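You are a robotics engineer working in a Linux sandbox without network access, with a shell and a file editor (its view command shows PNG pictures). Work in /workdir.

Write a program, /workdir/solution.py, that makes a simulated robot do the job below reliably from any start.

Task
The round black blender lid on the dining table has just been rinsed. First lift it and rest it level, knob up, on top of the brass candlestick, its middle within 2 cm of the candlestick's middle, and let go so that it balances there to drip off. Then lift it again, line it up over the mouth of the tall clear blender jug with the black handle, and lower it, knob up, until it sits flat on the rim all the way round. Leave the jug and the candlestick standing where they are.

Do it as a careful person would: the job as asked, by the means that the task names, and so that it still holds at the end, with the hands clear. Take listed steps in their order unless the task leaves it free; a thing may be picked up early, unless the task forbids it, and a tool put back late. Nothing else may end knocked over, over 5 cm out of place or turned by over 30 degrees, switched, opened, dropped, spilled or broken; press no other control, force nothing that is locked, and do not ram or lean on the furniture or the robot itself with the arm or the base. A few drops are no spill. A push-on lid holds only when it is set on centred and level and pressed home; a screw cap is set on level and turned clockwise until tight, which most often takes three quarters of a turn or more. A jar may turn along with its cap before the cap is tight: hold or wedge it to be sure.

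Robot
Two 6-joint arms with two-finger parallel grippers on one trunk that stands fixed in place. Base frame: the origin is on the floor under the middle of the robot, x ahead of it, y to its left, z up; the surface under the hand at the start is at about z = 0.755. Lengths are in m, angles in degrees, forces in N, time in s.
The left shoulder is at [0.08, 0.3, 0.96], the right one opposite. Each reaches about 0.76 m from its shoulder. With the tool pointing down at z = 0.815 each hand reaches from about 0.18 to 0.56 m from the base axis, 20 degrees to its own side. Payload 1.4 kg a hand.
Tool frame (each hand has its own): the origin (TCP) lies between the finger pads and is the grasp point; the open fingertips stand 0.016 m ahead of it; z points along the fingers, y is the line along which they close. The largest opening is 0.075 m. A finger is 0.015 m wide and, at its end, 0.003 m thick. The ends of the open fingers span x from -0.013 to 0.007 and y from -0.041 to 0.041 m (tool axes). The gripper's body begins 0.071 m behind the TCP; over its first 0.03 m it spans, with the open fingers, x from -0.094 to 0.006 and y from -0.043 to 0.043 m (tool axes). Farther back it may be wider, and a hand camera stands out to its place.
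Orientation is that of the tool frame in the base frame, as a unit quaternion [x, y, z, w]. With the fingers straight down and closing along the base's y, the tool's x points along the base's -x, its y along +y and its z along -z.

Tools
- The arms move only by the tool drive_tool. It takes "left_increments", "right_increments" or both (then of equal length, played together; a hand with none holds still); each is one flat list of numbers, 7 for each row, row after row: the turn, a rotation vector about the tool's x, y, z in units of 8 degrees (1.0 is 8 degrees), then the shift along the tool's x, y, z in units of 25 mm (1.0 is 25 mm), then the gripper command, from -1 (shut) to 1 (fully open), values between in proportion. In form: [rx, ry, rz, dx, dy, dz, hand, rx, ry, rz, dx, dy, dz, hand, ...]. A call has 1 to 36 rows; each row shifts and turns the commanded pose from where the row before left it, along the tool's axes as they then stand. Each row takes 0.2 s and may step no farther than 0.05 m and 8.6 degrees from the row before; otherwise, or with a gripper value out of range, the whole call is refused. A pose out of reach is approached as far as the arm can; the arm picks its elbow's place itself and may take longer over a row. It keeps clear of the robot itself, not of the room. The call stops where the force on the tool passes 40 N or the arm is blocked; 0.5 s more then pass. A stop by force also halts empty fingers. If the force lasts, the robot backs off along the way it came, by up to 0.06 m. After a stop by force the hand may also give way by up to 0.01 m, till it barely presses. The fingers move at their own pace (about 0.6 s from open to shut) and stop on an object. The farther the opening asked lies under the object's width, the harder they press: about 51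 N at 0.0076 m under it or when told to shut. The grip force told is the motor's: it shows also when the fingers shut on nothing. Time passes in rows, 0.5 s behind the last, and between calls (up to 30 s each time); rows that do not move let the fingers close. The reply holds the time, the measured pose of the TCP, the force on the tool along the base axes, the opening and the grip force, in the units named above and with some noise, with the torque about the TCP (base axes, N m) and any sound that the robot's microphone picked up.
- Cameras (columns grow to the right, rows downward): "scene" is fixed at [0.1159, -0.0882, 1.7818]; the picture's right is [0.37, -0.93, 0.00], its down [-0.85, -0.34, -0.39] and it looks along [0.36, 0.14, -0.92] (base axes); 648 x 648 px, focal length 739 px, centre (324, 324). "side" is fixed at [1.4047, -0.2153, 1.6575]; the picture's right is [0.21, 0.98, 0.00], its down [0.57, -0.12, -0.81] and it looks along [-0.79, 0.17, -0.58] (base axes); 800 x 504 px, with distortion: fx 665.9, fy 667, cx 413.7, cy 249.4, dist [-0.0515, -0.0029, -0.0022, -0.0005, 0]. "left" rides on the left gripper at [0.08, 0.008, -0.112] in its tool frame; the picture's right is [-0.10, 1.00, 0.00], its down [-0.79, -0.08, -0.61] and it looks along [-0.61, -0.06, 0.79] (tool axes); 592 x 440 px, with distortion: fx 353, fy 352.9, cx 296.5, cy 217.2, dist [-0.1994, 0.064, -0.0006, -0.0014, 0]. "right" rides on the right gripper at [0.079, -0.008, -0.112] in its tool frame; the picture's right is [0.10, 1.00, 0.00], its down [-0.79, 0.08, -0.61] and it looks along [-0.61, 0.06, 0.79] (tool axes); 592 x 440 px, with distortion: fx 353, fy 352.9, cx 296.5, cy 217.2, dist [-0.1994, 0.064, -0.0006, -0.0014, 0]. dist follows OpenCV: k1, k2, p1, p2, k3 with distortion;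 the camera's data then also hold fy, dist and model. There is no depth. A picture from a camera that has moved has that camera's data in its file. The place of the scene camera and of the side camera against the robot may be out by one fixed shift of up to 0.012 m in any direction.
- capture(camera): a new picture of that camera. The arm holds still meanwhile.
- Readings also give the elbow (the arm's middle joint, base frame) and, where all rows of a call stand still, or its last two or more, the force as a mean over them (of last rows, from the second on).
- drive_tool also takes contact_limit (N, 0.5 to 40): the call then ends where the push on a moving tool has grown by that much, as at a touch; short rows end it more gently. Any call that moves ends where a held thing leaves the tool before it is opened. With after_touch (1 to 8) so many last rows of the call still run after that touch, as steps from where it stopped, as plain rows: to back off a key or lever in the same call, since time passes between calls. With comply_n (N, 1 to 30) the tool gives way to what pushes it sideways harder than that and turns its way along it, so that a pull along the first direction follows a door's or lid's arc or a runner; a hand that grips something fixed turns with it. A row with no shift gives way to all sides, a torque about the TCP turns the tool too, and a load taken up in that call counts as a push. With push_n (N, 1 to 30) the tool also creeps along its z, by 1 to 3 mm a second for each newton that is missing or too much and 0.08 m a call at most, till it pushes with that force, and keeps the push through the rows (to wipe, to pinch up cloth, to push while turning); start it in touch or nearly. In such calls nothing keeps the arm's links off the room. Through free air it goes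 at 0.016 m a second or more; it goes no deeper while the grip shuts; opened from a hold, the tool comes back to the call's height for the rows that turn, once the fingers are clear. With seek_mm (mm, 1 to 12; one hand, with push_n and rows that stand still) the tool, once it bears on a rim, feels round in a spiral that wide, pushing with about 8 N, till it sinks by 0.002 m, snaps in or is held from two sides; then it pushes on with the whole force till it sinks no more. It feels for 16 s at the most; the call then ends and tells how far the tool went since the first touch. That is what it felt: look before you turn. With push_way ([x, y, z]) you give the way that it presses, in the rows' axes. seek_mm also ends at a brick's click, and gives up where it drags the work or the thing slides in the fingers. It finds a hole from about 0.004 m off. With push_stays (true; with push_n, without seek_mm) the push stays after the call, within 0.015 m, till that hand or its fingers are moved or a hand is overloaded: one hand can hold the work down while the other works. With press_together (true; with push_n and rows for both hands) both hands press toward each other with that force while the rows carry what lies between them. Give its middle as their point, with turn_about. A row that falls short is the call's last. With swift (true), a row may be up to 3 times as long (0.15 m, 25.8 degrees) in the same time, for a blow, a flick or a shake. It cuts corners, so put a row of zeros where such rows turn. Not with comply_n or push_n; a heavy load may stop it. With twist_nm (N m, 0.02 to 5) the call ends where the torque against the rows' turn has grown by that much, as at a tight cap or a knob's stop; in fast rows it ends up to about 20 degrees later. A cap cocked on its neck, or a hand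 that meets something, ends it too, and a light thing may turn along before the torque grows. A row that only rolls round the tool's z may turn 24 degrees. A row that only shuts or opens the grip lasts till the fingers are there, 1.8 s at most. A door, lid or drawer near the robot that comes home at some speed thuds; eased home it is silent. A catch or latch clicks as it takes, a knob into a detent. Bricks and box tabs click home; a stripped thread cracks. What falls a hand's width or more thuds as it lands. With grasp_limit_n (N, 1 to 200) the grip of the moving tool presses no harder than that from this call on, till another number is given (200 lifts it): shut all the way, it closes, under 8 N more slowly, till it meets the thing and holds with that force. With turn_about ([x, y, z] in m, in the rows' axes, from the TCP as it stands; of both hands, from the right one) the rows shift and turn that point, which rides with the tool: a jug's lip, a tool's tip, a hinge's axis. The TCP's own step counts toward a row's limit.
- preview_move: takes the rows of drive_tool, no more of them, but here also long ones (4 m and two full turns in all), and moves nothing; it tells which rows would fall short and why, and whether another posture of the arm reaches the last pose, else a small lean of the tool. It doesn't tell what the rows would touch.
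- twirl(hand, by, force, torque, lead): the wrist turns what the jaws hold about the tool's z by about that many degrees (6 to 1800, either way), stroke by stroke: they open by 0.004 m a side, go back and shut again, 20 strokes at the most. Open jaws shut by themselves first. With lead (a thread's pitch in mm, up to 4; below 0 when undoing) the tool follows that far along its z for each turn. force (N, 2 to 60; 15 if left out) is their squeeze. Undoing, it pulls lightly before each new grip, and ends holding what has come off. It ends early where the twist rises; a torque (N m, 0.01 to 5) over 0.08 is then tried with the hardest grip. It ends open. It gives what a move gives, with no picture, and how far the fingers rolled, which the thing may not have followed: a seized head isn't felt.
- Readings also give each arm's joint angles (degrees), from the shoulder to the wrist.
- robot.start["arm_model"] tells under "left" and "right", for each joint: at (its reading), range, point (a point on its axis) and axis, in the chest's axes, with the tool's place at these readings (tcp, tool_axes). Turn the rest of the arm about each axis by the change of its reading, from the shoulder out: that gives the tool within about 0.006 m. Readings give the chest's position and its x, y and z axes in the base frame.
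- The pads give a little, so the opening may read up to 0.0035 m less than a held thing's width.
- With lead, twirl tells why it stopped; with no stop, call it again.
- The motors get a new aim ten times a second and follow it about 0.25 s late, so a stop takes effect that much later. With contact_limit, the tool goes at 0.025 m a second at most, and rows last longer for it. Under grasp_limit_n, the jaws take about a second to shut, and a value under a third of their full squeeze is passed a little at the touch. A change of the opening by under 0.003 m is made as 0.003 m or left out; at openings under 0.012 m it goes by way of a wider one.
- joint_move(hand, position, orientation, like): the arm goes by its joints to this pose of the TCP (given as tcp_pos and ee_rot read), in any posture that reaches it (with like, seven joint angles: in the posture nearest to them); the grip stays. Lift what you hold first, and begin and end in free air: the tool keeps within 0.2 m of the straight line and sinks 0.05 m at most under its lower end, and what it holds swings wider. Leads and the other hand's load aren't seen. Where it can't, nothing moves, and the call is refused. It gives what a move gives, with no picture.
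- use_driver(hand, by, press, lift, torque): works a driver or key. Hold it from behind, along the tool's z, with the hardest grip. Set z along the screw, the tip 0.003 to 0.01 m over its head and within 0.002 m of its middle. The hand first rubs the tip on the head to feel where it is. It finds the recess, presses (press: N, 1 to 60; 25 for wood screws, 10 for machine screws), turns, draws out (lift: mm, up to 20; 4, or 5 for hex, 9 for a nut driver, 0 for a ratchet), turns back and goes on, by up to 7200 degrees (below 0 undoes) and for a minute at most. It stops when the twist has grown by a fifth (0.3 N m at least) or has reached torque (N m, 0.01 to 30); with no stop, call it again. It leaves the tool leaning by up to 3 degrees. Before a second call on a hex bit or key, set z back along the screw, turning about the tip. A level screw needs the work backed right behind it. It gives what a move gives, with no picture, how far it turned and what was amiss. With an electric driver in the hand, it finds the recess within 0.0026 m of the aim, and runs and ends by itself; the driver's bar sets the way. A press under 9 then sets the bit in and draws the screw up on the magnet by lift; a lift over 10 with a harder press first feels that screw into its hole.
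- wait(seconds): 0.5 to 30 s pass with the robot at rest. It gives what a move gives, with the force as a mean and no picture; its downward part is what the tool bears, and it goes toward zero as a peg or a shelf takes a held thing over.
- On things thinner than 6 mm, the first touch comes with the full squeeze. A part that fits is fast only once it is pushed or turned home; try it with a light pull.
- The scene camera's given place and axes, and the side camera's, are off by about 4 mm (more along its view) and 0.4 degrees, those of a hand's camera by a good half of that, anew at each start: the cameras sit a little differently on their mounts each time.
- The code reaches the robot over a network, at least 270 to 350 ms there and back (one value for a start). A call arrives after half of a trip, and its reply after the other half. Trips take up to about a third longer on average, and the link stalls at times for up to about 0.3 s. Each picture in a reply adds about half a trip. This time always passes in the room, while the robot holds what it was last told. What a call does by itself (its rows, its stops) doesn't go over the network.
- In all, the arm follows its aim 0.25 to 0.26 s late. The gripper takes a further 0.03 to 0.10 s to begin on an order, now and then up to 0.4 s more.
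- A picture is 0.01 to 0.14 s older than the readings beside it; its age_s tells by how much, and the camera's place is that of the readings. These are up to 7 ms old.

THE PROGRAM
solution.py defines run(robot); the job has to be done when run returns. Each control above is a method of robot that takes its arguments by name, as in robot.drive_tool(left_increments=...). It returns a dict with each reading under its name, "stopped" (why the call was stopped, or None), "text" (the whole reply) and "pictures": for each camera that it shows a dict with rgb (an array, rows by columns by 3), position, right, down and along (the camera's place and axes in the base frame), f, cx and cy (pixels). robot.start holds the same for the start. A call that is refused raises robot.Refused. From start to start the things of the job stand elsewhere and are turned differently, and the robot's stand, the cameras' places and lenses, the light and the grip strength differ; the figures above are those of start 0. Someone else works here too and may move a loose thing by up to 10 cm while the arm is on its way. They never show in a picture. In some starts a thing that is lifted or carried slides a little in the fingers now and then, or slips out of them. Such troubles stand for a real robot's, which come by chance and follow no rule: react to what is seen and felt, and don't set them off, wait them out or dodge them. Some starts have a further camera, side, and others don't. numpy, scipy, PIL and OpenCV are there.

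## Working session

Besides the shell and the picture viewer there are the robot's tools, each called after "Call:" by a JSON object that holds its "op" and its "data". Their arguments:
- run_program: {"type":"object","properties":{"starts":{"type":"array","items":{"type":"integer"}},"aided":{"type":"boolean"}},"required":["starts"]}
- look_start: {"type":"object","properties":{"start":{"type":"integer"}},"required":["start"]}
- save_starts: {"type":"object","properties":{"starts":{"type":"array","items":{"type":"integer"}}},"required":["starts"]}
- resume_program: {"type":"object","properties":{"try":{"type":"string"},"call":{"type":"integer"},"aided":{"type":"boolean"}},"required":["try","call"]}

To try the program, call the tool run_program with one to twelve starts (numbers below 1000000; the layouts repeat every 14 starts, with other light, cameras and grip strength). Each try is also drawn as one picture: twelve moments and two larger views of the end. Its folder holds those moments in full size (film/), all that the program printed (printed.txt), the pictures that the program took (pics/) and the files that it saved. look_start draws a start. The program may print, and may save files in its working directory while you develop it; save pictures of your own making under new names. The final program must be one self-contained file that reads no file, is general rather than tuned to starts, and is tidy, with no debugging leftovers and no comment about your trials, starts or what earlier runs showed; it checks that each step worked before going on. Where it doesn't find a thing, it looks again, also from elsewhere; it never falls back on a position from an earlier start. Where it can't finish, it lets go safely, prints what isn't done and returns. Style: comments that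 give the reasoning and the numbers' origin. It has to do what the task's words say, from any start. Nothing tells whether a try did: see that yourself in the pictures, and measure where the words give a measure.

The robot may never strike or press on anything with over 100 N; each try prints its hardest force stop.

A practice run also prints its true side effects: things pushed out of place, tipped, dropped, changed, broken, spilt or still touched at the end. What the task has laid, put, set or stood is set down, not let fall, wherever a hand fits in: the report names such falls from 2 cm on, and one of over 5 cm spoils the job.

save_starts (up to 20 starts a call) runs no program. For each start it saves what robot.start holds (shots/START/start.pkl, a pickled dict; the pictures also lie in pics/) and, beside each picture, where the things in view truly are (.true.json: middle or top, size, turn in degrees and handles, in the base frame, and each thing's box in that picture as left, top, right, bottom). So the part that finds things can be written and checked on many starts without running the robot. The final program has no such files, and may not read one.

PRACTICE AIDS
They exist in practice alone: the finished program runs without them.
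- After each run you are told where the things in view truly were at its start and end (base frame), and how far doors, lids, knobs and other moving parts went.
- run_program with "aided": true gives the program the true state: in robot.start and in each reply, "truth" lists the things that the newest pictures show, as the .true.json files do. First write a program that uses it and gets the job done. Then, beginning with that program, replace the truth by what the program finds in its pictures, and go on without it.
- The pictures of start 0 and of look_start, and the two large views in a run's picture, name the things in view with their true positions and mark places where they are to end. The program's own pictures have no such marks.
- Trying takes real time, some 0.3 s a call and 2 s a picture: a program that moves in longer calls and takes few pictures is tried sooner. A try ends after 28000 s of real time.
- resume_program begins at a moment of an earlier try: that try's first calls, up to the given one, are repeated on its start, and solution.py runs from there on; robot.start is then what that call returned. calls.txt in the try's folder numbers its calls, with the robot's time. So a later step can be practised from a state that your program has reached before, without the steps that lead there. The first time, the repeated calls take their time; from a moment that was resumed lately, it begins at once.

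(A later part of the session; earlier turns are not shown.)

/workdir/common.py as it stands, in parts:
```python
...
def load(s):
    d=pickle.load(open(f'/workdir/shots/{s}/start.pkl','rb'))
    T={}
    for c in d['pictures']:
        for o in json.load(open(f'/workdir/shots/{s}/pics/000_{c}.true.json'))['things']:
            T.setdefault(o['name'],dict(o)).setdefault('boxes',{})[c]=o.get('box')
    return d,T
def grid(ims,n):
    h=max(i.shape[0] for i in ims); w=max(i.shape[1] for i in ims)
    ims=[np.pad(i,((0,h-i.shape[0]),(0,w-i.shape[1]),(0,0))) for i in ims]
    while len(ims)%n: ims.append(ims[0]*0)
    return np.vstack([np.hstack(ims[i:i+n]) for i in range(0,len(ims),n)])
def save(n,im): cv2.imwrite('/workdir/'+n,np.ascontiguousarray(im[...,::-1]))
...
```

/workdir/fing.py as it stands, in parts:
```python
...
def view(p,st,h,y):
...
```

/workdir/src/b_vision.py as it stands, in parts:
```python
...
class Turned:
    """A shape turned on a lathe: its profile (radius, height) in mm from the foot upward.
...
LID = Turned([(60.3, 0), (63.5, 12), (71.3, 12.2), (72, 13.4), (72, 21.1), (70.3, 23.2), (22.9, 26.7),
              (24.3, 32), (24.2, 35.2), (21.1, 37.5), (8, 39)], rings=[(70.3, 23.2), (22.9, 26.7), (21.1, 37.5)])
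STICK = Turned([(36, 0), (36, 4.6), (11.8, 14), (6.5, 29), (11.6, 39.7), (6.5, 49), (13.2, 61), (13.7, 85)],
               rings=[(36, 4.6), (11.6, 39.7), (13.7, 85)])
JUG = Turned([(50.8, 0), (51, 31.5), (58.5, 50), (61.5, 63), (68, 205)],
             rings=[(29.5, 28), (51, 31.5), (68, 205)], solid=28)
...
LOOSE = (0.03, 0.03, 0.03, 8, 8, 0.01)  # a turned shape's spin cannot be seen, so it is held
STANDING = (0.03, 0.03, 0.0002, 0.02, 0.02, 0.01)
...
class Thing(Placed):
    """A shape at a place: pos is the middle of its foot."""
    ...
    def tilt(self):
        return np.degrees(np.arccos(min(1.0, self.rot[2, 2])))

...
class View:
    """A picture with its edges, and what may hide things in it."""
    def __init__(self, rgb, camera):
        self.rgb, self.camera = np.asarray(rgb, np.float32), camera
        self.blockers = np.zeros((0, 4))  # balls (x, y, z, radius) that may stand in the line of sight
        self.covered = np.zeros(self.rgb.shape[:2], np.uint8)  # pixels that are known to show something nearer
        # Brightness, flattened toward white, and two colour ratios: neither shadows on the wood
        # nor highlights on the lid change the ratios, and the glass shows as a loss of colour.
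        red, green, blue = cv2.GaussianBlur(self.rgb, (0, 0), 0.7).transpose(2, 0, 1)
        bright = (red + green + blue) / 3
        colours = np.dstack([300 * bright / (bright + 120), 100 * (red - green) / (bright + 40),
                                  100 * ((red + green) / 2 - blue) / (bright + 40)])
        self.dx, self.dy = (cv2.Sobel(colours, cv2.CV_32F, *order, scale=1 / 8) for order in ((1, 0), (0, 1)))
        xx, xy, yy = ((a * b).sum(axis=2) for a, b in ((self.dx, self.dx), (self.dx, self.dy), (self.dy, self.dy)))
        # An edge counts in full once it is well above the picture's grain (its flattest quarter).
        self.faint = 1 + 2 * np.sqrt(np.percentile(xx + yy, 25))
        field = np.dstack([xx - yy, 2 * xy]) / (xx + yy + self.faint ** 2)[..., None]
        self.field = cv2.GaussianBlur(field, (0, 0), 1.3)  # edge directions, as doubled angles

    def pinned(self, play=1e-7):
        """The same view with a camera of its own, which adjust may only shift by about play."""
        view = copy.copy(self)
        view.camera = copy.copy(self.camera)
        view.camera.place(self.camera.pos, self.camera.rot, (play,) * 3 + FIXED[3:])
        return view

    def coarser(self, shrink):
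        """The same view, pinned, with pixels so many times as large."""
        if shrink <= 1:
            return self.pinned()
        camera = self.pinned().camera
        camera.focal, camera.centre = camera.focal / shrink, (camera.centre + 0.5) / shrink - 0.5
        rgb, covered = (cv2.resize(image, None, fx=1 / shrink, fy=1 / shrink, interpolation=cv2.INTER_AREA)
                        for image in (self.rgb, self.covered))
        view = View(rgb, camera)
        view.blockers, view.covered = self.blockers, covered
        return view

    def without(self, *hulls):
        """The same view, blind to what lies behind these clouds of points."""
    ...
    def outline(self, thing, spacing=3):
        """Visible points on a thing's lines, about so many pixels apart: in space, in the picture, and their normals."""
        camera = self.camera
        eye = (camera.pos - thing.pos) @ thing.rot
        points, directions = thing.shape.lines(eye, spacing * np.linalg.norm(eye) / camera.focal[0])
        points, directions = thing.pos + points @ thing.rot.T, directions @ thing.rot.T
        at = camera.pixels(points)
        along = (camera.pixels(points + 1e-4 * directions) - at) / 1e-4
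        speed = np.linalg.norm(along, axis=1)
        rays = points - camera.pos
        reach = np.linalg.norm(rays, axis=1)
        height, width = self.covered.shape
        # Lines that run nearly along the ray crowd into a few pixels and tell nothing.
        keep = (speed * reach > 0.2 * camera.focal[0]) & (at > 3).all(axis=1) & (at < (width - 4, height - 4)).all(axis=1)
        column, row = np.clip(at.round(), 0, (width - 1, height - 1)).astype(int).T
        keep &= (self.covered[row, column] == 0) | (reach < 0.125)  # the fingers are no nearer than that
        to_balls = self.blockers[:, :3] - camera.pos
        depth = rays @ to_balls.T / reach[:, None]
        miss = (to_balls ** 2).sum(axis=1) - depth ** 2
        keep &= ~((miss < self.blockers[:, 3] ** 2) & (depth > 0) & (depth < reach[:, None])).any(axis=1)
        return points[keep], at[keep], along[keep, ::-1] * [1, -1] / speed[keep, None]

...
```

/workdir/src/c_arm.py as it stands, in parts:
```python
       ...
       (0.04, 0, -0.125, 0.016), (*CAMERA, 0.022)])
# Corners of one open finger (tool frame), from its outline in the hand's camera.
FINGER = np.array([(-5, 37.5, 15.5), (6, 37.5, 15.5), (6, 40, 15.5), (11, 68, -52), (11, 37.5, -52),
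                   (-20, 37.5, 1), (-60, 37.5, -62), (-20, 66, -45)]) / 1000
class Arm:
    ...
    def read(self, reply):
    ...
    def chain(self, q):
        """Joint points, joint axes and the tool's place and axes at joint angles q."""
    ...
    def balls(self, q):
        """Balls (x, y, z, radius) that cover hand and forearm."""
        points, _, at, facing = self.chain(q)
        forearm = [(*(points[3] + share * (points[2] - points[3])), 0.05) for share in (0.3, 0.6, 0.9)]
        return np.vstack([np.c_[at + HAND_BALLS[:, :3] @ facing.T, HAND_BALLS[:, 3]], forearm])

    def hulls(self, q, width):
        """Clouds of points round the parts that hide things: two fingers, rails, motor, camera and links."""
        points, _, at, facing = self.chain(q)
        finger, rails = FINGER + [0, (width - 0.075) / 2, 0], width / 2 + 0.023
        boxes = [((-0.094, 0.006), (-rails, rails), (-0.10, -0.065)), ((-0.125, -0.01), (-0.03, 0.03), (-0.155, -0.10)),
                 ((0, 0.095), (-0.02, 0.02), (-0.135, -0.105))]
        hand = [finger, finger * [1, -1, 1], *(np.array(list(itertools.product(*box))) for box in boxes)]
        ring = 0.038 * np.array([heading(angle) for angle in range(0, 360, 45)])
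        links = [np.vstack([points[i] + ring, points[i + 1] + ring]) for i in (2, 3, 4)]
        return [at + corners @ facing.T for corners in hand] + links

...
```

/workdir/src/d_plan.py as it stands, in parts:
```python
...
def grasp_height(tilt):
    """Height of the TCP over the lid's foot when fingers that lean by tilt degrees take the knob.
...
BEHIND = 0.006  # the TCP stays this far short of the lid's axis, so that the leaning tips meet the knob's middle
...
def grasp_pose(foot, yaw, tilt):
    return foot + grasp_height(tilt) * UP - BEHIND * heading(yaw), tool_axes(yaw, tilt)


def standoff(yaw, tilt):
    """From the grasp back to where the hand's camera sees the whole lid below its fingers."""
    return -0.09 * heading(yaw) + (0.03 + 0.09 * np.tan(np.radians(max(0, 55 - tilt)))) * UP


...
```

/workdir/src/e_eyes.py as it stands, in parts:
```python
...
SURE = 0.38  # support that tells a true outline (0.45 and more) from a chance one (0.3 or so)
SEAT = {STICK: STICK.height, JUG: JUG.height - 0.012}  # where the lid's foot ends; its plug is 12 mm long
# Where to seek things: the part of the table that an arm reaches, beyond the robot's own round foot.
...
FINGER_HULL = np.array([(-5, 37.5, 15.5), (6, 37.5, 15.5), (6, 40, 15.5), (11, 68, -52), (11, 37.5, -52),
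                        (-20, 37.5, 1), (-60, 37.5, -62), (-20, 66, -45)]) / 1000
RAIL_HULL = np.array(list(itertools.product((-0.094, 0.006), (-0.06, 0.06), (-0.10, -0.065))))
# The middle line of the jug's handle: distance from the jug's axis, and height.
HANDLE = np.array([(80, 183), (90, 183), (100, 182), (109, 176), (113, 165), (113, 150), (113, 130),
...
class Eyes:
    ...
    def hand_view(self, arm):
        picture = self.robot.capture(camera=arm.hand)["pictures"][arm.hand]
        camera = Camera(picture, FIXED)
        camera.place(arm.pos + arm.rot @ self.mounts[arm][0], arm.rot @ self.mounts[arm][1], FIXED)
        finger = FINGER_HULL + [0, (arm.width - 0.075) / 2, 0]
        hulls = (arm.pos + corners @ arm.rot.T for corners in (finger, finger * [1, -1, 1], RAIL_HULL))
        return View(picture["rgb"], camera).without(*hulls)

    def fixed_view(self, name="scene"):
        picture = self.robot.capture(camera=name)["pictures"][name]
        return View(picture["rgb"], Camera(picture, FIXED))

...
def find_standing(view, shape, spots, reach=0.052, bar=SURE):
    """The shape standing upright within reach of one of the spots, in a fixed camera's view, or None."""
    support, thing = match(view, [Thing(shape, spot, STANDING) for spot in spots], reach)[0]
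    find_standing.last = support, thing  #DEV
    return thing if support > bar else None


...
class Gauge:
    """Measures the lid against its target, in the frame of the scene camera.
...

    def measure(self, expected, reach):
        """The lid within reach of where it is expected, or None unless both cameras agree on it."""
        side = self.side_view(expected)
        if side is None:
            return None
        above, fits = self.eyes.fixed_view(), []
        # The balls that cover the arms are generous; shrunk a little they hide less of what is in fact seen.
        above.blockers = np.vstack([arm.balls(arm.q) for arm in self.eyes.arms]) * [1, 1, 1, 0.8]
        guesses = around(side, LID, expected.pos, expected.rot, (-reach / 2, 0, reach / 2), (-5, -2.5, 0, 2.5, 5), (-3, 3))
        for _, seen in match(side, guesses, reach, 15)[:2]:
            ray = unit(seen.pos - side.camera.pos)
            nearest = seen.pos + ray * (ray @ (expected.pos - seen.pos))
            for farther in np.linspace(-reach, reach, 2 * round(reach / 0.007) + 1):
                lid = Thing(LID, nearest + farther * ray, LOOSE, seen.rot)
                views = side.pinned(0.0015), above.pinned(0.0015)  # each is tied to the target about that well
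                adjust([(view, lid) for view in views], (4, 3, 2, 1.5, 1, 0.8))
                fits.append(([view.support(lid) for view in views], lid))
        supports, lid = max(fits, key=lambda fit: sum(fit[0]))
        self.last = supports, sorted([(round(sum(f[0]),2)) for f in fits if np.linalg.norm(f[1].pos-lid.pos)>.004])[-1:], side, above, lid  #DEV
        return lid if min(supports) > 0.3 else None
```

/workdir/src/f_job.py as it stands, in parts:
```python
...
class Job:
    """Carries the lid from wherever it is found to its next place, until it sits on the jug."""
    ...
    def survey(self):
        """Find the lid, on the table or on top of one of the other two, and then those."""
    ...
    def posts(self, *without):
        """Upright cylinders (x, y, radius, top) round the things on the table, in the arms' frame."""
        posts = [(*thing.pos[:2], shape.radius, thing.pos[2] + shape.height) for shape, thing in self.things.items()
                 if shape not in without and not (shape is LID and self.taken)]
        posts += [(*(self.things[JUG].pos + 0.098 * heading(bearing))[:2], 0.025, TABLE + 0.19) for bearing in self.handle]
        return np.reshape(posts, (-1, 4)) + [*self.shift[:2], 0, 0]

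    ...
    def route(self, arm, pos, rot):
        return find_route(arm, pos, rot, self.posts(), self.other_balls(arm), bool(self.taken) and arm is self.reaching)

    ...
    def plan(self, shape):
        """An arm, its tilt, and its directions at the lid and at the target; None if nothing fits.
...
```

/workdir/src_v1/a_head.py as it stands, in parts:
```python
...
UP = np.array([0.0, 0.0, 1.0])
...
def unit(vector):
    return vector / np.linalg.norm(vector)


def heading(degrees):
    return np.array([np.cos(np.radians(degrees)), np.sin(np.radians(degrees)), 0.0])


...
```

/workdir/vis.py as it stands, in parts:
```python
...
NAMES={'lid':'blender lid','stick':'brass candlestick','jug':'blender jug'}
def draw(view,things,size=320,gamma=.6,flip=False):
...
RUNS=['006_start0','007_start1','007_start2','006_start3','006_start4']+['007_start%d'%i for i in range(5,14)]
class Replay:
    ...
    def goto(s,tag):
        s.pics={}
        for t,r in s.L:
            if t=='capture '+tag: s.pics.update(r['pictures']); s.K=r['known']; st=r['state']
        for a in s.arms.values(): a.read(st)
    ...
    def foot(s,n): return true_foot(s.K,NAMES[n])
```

View /workdir/m0.png

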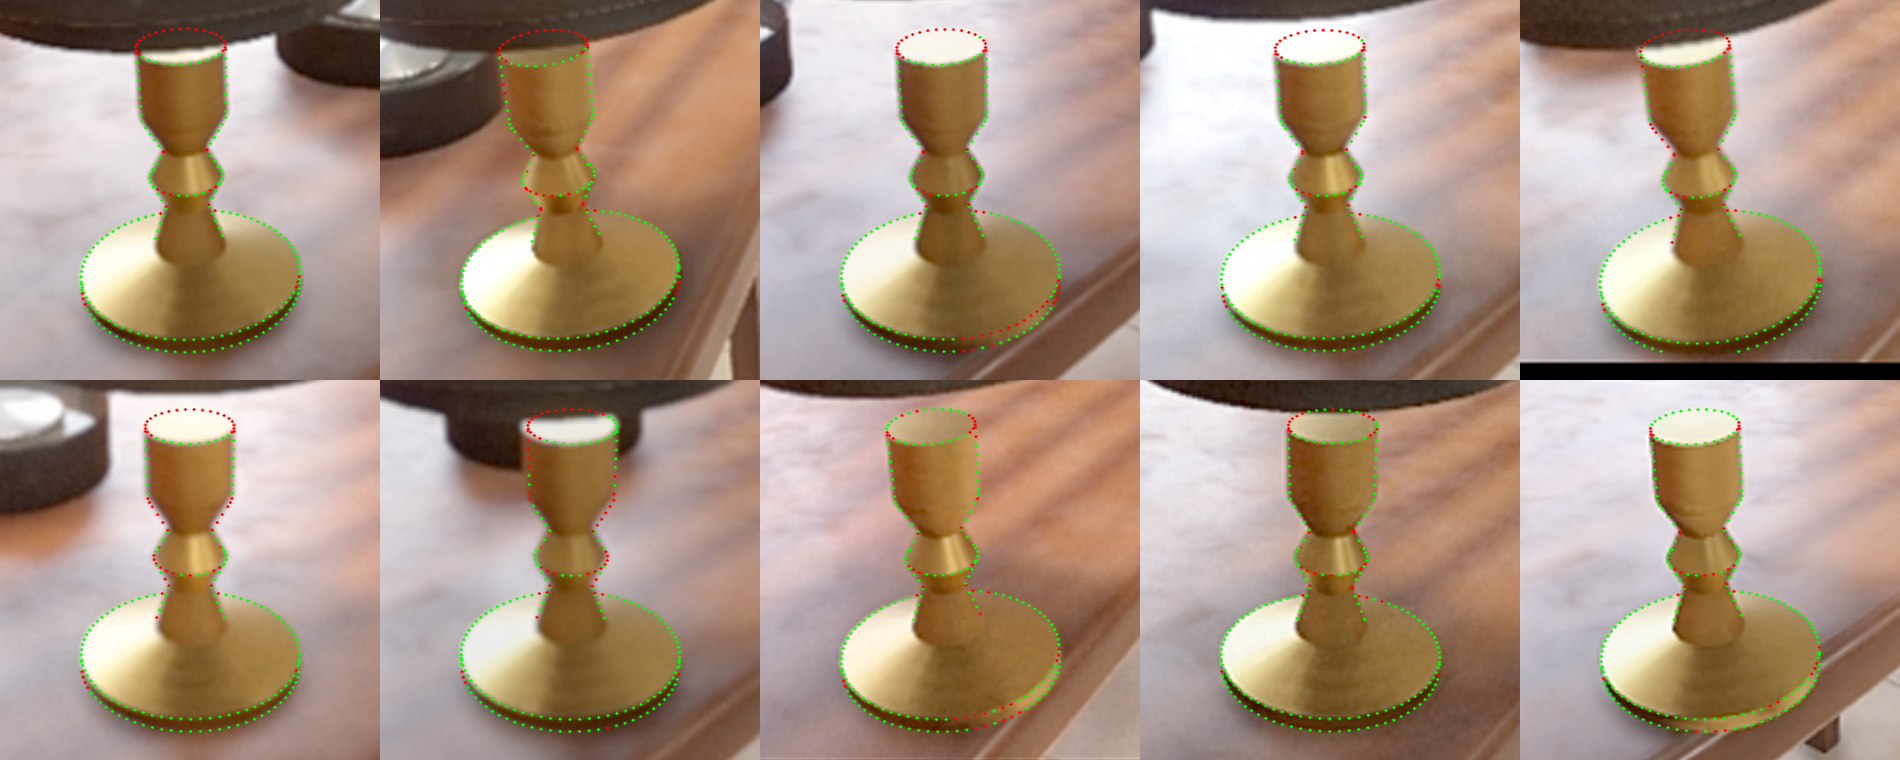

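```bash
cd /workdir && export OMP_NUM_THREADS=1 && cp -r src src_v2 && python - <<'E'
import re
def sub(f,a,b,n=1):
    s=open(f).read(); assert s.count(a)>=1,(f,a); open(f,'w').write(s.replace(a,b) if n==0 else s.replace(a,b,n))
B='src/b_vision.py'
sub(B,'''STICK = Turned([(36, 0), (36, 4.6), (11.8, 14), (6.5, 29), (11.6, 39.7), (6.5, 49), (13.2, 61), (13.7, 85)],
               rings=[(36, 4.6), (11.6, 39.7), (13.7, 85)])''','''STICK = Turned([(35.4, 0), (35.4, 4.5), (11.6, 13.8), (6.4, 28.5), (11.4, 39), (6.4, 48.2), (13, 60), (13.5, 83.6)],
               rings=[(35.4, 4.5), (11.4, 39), (13.5, 83.6)])''')
sub(B,'''        self.blockers = np.zeros((0, 4))  # balls (x, y, z, radius) that may stand in the line of sight
''','')
sub(B,'''        view.blockers, view.covered = self.blockers, covered
''','''        view.covered = covered
''')
sub(B,'''        to_balls = self.blockers[:, :3] - camera.pos
        depth = rays @ to_balls.T / reach[:, None]
        miss = (to_balls ** 2).sum(axis=1) - depth ** 2
        keep &= ~((miss < self.blockers[:, 3] ** 2) & (depth > 0) & (depth < reach[:, None])).any(axis=1)
''','')
sub(B,'''        rays = points - camera.pos
        reach = np.linalg.norm(rays, axis=1)
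''','''        reach = np.linalg.norm(points - camera.pos, axis=1)
''')
sub(B,'''                                  100 * ((red''','''                             100 * ((red''')
E_='src/e_eyes.py'
sub(E_,'SEAT = {STICK: STICK.height,','SEAT = {STICK: 0.085,')
s=open(E_).read(); a=s.index('# Corners of one open finger'); b=s.index('# The middle line of the jug'); open(E_,'w').write(s[:a]+s[b:])
sub(E_,'''        finger = FINGER_HULL + [0, (arm.width - 0.075) / 2, 0]
        hulls = (arm.pos + corners @ arm.rot.T for corners in (finger, finger * [1, -1, 1], RAIL_HULL))
        return View(picture["rgb"], camera).without(*hulls)''','''        return View(picture["rgb"], camera).without(*arm.hulls()[:3])''')
sub(E_,'''    def measure(self, expected, reach):
        """The lid within reach of where it is expected, or None unless both cameras agree on it."""''','''    def measure(self, expected, reach, shift):
        """The lid within reach of where it is expected, or None unless both cameras agree on it.

        shift leads from this frame to the arms' readings, if the lid is just where it is expected.
        """''')
sub(E_,'''        # The balls that cover the arms are generous; shrunk a little they hide less of what is in fact seen.
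        above.blockers = np.vstack([arm.balls(arm.q) for arm in self.eyes.arms]) * [1, 1, 1, 0.8]
''','''        hulls = [hull - shift - expected.pos for arm in self.eyes.arms for hull in arm.hulls()]
''')
sub(E_,'''                views = side.pinned(0.0015), above.pinned(0.0015)  # each is tied to the target about that well
''','''                # Each camera is tied to the target to about 1.5 mm. The hand that hides the lid goes with it.
                views = side.pinned(0.0015), above.pinned(0.0015).without(*(lid.pos + hull for hull in hulls))
''')
sub(E_,'side, above, lid  #DEV','side, above.without(*(lid.pos + hull for hull in hulls)), lid  #DEV')
C='src/c_arm.py'
sub(C,'''    def hulls(self, q, width):''','''    def hulls(self):''')
sub(C,'''        points, _, at, facing = self.chain(q)
        finger, rails = FINGER + [0, (width - 0.075) / 2, 0], width / 2 + 0.023
''','''        points = self.chain(self.q)[0]
        finger, rails = FINGER + [0, (self.width - 0.075) / 2, 0], self.width / 2 + 0.023
''')
sub(C,'return [at + corners @ facing.T for corners in hand] + links','return [self.pos + corners @ self.rot.T for corners in hand] + links')
E
cat > t18.py <<'E'
from vis import *
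import sys,vis
rng=np.random.default_rng(1)
name=sys.argv[1]; SH={'stick':STICK,'jug':JUG}[name]; E=[]; ims=[]
for run in RUNS:
    R=Replay(run); w=R.arms['left' if name=='stick' else 'right']; h=R.arms['left' if name!='stick' else 'right']
    R.goto('survey'); sv=R.eyes.fixed_view(); T=find_standing(sv,SH,[R.foot(name)],.03)
    G=Gauge(R.eyes,w,T); out=[]
    for stage in('hover','low','left'):
        R.goto(name+' '+stage); t0=time.time(); d=R.foot('lid')-R.foot(name)
        ex=Thing(LID,T.pos+d+rng.normal(0,.008 if stage=='hover' else .002,3),LOOSE)
        if stage!='left':
            z=h.rot[:,2]; tilt=np.degrees(np.arccos(-z[2])); hold=grasp_height(tilt)*UP-BEHIND*unit(z*[1,1,0]); shift=h.pos-hold-ex.pos
        lid=G.measure(ex,.03 if stage=='hover' else .012,shift)
        sup,alt,side,above,lid=G.last
        e=(T.rot.T@(lid.pos-T.pos)-d)*1000; ray=unit((T.pos-side.camera.pos)*[1,1,0]); e=np.array([e@ray,e@np.cross(UP,ray),e[2]]); E.append(e)
        out.append("%.2f %.2f %s %s t%.1f/%d"%(*sup,np.array(alt),e.round(1),lid.tilt(),R.K[NAMES['lid']]['tilt']))
        if stage=='hover': ims+=[draw(side,[T,lid],256,flip=True),draw(above,[lid],256)]
    print(run[9:].ljust(2),' | '.join(out),'%.1fs'%(time.time()-t0))
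E=np.array(E); print(np.median(E,0),E.std(0))
save('m%s.png'%sys.argv[2],grid(ims,8))
E
python t18.py stick 0 > o0.txt 2>&1 & python t18.py jug 1 > o1.txt 2>&1; wait; cat o0.txt o1.txt
```

```text
0  0.43 0.64 [0.51] [-1.2 -0.4  1.7] t2.9/2 | 0.42 0.65 [0.93] [-1.2  0.1  1.4] t2.4/2 | 0.43 0.67 [] [-0.8  0.2  2.4] t1.4/0 0.8s
1  0.52 0.54 [0.73] [ 0.1 -1.3  1.4] t1.3/2 | 0.47 0.54 [0.56] [-0.4 -0.6  1.8] t1.8/2 | 0.54 0.52 [] [-2.1  1.8  0.2] t0.3/0 0.8s
2  0.52 0.68 [0.62] [ 0.7 -0.6 -0.9] t1.7/2 | 0.44 0.68 [] [ 0.9 -0.3 -0.7] t2.6/3 | 0.49 0.77 [] [0.1 0.9 0.8] t0.6/0 0.8s
3  0.46 0.61 [0.76] [-0.9  2.5  0.2] t1.5/1 | 0.44 0.61 [0.51] [-1.3  1.2  1.2] t2.2/2 | 0.46 0.55 [] [-1.3  1.7  2.7] t0.5/0 0.8s
4  0.46 0.62 [0.59] [-0.5  0.4  0. ] t1.6/2 | 0.42 0.61 [0.56] [-0.6  0.   0.1] t2.1/2 | 0.46 0.60 [] [-0.5  0.4  0.9] t0.3/0 0.8s
5  0.44 0.65 [0.6] [-0.7  0.3  0.1] t1.7/1 | 0.41 0.63 [0.7] [-1.1  0.9  0.1] t2.8/2 | 0.45 0.63 [] [-0.9  1.4  1.1] t0.6/0 0.8s
6  0.45 0.60 [0.62] [ 0.9  2.4 -1. ] t2.3/2 | 0.47 0.60 [0.63] [-1.3  1.5  0.2] t2.3/2 | 0.43 0.56 [] [-0.   2.   2.7] t1.3/0 0.8s
7  0.51 0.66 [1.02] [-0.5  0.5 -0.9] t2.0/2 | 0.48 0.68 [] [-0.4  0.4 -0.9] t2.6/3 | 0.53 0.60 [] [0.8 0.9 1.1] t0.3/0 0.8s
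8  0.52 0.59 [0.79] [-2.   0.3 -0.9] t1.2/1 | 0.48 0.60 [0.77] [-1.6  0.7  0.7] t1.8/2 | 0.56 0.58 [] [-0.6  0.7  0.9] t0.2/0 0.8s
9  0.50 0.58 [0.71] [ 1.6 -0.3 -1.2] t2.0/2 | 0.49 0.64 [] [ 0.9 -0.3 -0.7] t2.0/2 | 0.54 0.59 [] [-0.7  0.7  1.3] t0.3/0 0.9s
10 0.42 0.70 [0.55] [-1.2  0.4  0.3] t1.3/1 | 0.40 0.72 [] [-0.8 -0.1  1. ] t2.3/2 | 0.49 0.64 [] [-0.4  0.4  2.2] t0.1/0 0.9s
11 0.46 0.63 [0.59] [ 0.2  1.7 -2.4] t1.1/1 | 0.42 0.63 [] [ 1.7  2.  -1.7] t2.5/2 | 0.49 0.60 [] [ 0.3  1.7 -0.7] t0.4/0 0.9s
12 0.49 0.58 [0.83] [-1.1 -0.1  0.2] t2.1/2 | 0.46 0.59 [0.69] [-0.8  0.   0.5] t2.9/3 | 0.48 0.54 [0.81] [-0.6  1.1  2.6] t0.6/0 1.0s
13 0.47 0.60 [0.65] [-1.1 -0.9  0.3] t2.0/2 | 0.40 0.54 [0.49] [-1.1  0.3  0.6] t1.9/2 | 0.44 0.71 [] [-1.2  0.6  1.6] t0.8/0 0.8s
[-0.65  0.42  0.42] [0.88 0.88 1.2 ]
0  0.51 0.65 [0.99] [-2.9  1.5  1.2] t3.7/3 | 0.55 0.68 [1.09] [-3.2  1.1  1.3] t3.9/4 | 0.56 0.59 [] [-2.8 -0.5  3.2] t1.6/0 0.7s
1  0.51 0.69 [0.91] [-0.2  0.3 -0.2] t1.7/1 | 0.55 0.69 [] [-0.3  0.9  0.4] t2.1/1 | 0.63 0.54 [] [-0.6 -0.2  1.5] t0.8/0 0.8s
2  0.46 0.57 [0.94] [-2.9  0.5  2.1] t2.1/1 | 0.49 0.62 [1.09] [-3.5  0.2  2.1] t2.6/2 | 0.57 0.57 [] [-2.9 -0.   3.4] t0.8/0 0.8s
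3  0.53 0.61 [0.9] [-0.   0.4  2.2] t1.1/2 | 0.46 0.68 [1.01] [1.2 1.7 2.2] t2.6/3 | 0.64 0.51 [] [-0.8  2.6  5.3] t0.8/0 0.8s
4  0.52 0.71 [1.09] [ 0.5 -1.4  0.4] t1.6/1 | 0.52 0.71 [] [ 1.1 -1.2  1. ] t2.0/1 | 0.61 0.48 [] [ 0.1 -0.7  0.7] t0.5/0 0.7s
5  0.45 0.72 [1.1] [-0.7 -1.1  0.1] t1.6/3 | 0.50 0.69 [1.02] [-2.2 -0.3  0.4] t2.0/3 | 0.57 0.62 [] [-0.6  0.8  1.6] t1.3/0 0.9s
6  0.52 0.70 [0.62] [-1.7 -1.1  0.2] t4.4/4 | 0.51 0.70 [0.82] [-2.  -1.1  0.5] t5.2/5 | 0.61 0.49 [0.67] [-1.7 -2.2  1.2] t0.5/0 0.7s
7  0.69 0.75 [0.93] [ 1.1 -1.2 -0.2] t1.1/1 | 0.52 0.75 [1.02] [ 0.2 -0.9 -0. ] t1.2/0 | 0.61 0.68 [] [-0.4 -0.8  2.2] t1.1/0 0.7s
8  0.50 0.69 [1.02] [-0.8  0.8 -0.4] t4.1/4 | 0.52 0.58 [0.97] [-1.9  2.   3.5] t3.8/4 | 0.60 0.53 [] [-0.2  0.7  2.5] t0.7/0 0.8s
9  0.76 0.59 [1.29] [3.4 3.1 0.5] t1.3/1 | 0.52 0.58 [0.98] [-2.3  1.   7.3] t3.7/1 | 0.61 0.62 [1.21] [-7.8  0.2 11.3] t1.3/0 1.0s
10 0.61 0.69 [1.] [ 1.1 -1.2 -0. ] t2.3/2 | 0.54 0.76 [1.] [ 1.5 -1.   1.1] t2.0/2 | 0.62 0.63 [1.03] [0.2 0.2 3.2] t0.6/0 1.0s
11 0.65 0.55 [1.07] [-2.3 -0.1 -0.5] t0.9/1 | 0.53 0.59 [1.01] [-2.1  0.2  0.1] t1.3/1 | 0.63 0.50 [0.99] [0.8 0.5 2.5] t0.6/0 1.0s
12 0.62 0.45 [0.9] [ 1.4 -0.3  0.7] t3.1/3 | 0.54 0.46 [0.96] [-0.3 -0.1  1.2] t4.1/3 | 0.66 0.60 [1.09] [-1.3 -1.   6.3] t0.6/0 1.0s
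13 0.65 0.57 [1.06] [-1.5 -0.9 -0.5] t4.7/4 | 0.53 0.56 [1.03] [-2.8 -0.7 -0.8] t4.3/4 | 0.61 0.60 [1.12] [-1.7 -2.9  1.2] t0.9/0 1.0s
[-0.73 -0.11  1.2 ] [1.86 1.19 2.32]
```

```bash
cd /workdir && export OMP_NUM_THREADS=1 && python - <<'E'
import pickle,numpy as np
for run in ('005_start0','006_start0','007_start10'):
    L=pickle.load(open(f'runs/{run}/log.pkl','rb')); print(run,len(L))
    for i,(t,r) in enumerate(L[1:],1):
        s=r['state']; k=r['known'].get('blender lid',{})
        if t.startswith('drive') and min(s['left_grip_width'],s['right_grip_width'])<0.07 or r.get('stopped'):
            h='left' if s['left_grip_width']<s['right_grip_width'] else 'right'
            print(' ',i,t,'%.1f'%s['time_s'],h,s[h+'_grip_width'],s[h+'_finger_force'],s[h+'_tcp_pos'],k.get('centre'),k.get('tilt'),r.get('stopped'))
        if i>45: break
E
```

```text
005_start0 24Traceback (most recent call last):
  File "<stdin>", line 5, in <module>
KeyError: 'known'
```

```bash
cd /workdir && export OMP_NUM_THREADS=1 && python - <<'E'
import pickle,numpy as np
for run in ('005_start0','006_start0','007_start10'):
    L=pickle.load(open(f'runs/{run}/log.pkl','rb')); print(run,len(L)); k={}
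    for i,(t,r) in enumerate(L[1:],1):
        s=r.get('state',r)
        for o in r.get('truth') or []:
            if o['name']=='blender lid': k=o
        if 'left_grip_width' not in s: continue
        if t.startswith('drive') and min(s['left_grip_width'],s['right_grip_width'])<0.07 or r.get('stopped'):
            h='left' if s['left_grip_width']<s['right_grip_width'] else 'right'
            print(' ',i,t,'%.1f'%s['time_s'],h,s[h+'_grip_width'],s[h+'_finger_force'],s[h+'_tcp_pos'],k.get('centre'),k.get('tilt'),r.get('stopped'))
        if i>45: break
E
```

```text
005_start0 24
  16 move right lift 19.9 right 0.0 39.3 [0.5086, -0.195, 0.8326] [0.506, -0.195, 0.774] 0 stopped in row 2 (right hand): the held thing left the tool; the commanded pose is now the measured one
006_start0 102
  12 drive_tool  19.0 right 0.0504 51.5 [0.5096, -0.1957, 0.793] [0.514, -0.194, 0.775] 0 None
  14 drive_tool  21.3 right 0.0002 0.0 [0.5125, -0.1953, 0.8235] [0.51, -0.196, 0.774] 0 stopped in row 3 (right hand): the held thing left the tool; the commanded pose is now the measured one
  25 drive_tool  35.2 right 0.0497 51.3 [0.5034, -0.1972, 0.791] [0.51, -0.195, 0.775] 0 None
  27 drive_tool  37.2 right 0.0502 0.0 [0.5012, -0.1983, 0.8162] [0.507, -0.196, 0.776] 1 None
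  29 drive_tool  40.0 right 0.0 39.7 [0.503, -0.1946, 0.8231] [0.506, -0.196, 0.774] 0 stopped in row 1 (right hand): the held thing left the tool; the commanded pose is now the measured one
  44 drive_tool  60.5 right 0.0497 51.5 [0.4978, -0.199, 0.7906] [0.507, -0.196, 0.775] 0 None
  46 drive_tool  62.6 right 0.0497 50.9 [0.4933, -0.2007, 0.8132] [0.501, -0.198, 0.796] 1 None
007_start10 92
  12 drive_tool  18.3 right 0.0508 59.8 [0.5806, -0.1005, 0.7991] [0.583, -0.101, 0.775] 0 None
  14 drive_tool  20.2 right 0.0508 59.1 [0.5747, -0.1028, 0.8141] [0.576, -0.104, 0.788] 3 None
  16 drive_tool  22.8 right 0.0 38.8 [0.5373, -0.0042, 0.8676] [0.56, -0.062, 0.774] 0 stopped in row 5 (right hand): the held thing left the tool; the commanded pose is now the measured one
  34 drive_tool  46.3 right 0.0511 59.5 [0.518, 0.009, 0.7994] [0.519, 0.01, 0.775] 0 None
  36 drive_tool  48.2 right 0.0511 58.9 [0.5149, 0.0061, 0.818] [0.515, 0.007, 0.792] 1 None
  38 drive_tool  51.3 right 0.0511 58.7 [0.4843, 0.2128, 0.9216] [0.484, 0.212, 0.892] 1 None
  39 drive_tool  55.7 right 0.0511 58.8 [0.4841, 0.2129, 0.9213] [0.484, 0.212, 0.892] 1 None
  43 drive_tool  58.3 right 0.0511 58.8 [0.4845, 0.2133, 0.9035] [0.484, 0.212, 0.874] 2 None
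  44 drive_tool  59.3 right 0.0511 58.7 [0.4862, 0.2136, 0.8927] [0.485, 0.212, 0.863] 2 None
```

```bash
cd /workdir && export OMP_NUM_THREADS=1 && cat > t24.py <<'E'
from vis import *
import sys
N2=NAMES; exec(open('/workdir/src/f_job.py').read()); JN=NAMES; NAMES=N2
for run in RUNS[int(sys.argv[1])::2]:
    R=Replay(run); J=Job(R); R.arms={a.hand:a for a in J.arms}; R.goto('survey'); J.survey(); p0=J.things[LID].pos.copy(); o=[]
    for r in (.06,.1):
        for a in range(0,360,45):
            p=p0+r*heading(a); J.things[LID]=Thing(LID,p,STANDING)
            P=J.posts(LID)
            if (np.linalg.norm(P[:,:2]-p[:2],axis=1)<P[:,2]+.07).any(): o.append('   x '); continue
            q=J.plan(STICK)
            if not q: o.append('NONE '); continue
            arm,tilt,ty,ly=q; pos,rot=grasp_pose(p,ty,tilt)
            ok=J.route(arm,pos+standoff(ty,tilt),rot) is not None
            o.append('%s%d%s '%(arm.hand[0],tilt,'  ' if ok else '!!'))
    print(run[9:].ljust(2),p0[:2],J.things[STICK].pos[:2],''.join(o),flush=True)
E
time (python t24.py 0 > o0.txt 2>&1 & python t24.py 1 > o1.txt 2>&1; wait); cat o0.txt o1.txt
```

```text
0  [ 0.5  -0.19] [0.45 0.26] NONE l53   l38   l38   l41   l53   NONE NONE NONE    x    x l38   l38   l53   NONE NONE 
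2  [ 0.58 -0.09] [0.41 0.14] r41   r41   r38   r38   r38   r38   r38   r38   r50   r53      x r38   r38   r38   r38   r38   
4  [ 0.43 -0.16] [0.44 0.21] l44   l38   l38   l38   l38   l38   l47   r50   r50   l38   l38   l38   l38   l38   r50   r50   
6  [ 0.55 -0.21] [0.42 0.13] r38   r38   r38   r38   r38   r38   r38   r38   r38   r38      x r38   r38   r38   r38   r38   
8  [ 0.52 -0.22] [0.39 0.09] r38   r38   r38   r38   r38   r38   r38   r38   r38   r38   r38   r38   r38   r38   r38   r38   
10 [ 0.58 -0.1 ] [0.49 0.21] r53   l53   l41   l38   l38   l50   r53   r53   r53   r53   l38   l38   l38   l50   r53   r53   
12 [ 0.61 -0.11] [0.43 0.11] r47   r44   r38   r38   r38   r38   r38   r38   r53   r53   r41   r38   r38   r38   r38   r44   
1  [ 0.47 -0.17] [0.39 0.24] r47   l41   l38   l38   l38   l44   r47   r47   r47   l41   l38   l38   l38   r47   r47   r47   
3  [ 0.45 -0.22] [0.42 0.06] r38   r38   r38   r38   r38   r38   r38   r38   r38   r38   r38   r38   r38   r38   r38   r38   
5  [ 0.48 -0.21] [0.46 0.07] r38   r38   r38   r38   r38   r38   r38   r38   r38   r38   r38   r38   r38   r38   r38   r38   
7  [ 0.6  -0.11] [ 0.41 -0.01] r44   r44   r38   r38   r38   r38   r38   r38   r53   r53   r41   r50   r38   r38   r38   r41   
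9  [ 0.51 -0.18] [0.47 0.16] r44   r44   l41   l38   l41   r44   r44   r44   r44   r44   l38   l38   l38   r44   r44   r44   
11 [ 0.51 -0.14] [0.37 0.21] r41   r41   l38   l38   l38   r41   r41   r41   r41   r41   l38   l38   l38   r41   r41   r41   
13 [ 0.59 -0.15] [0.43 0.21] r50   r50   r50   l44   l47   r50   r50   r50   r50   r50   l44   l38   l41   r50   r50   r50   
real	0m55.223s
user	1m19.024s
sys	0m1.216s
```

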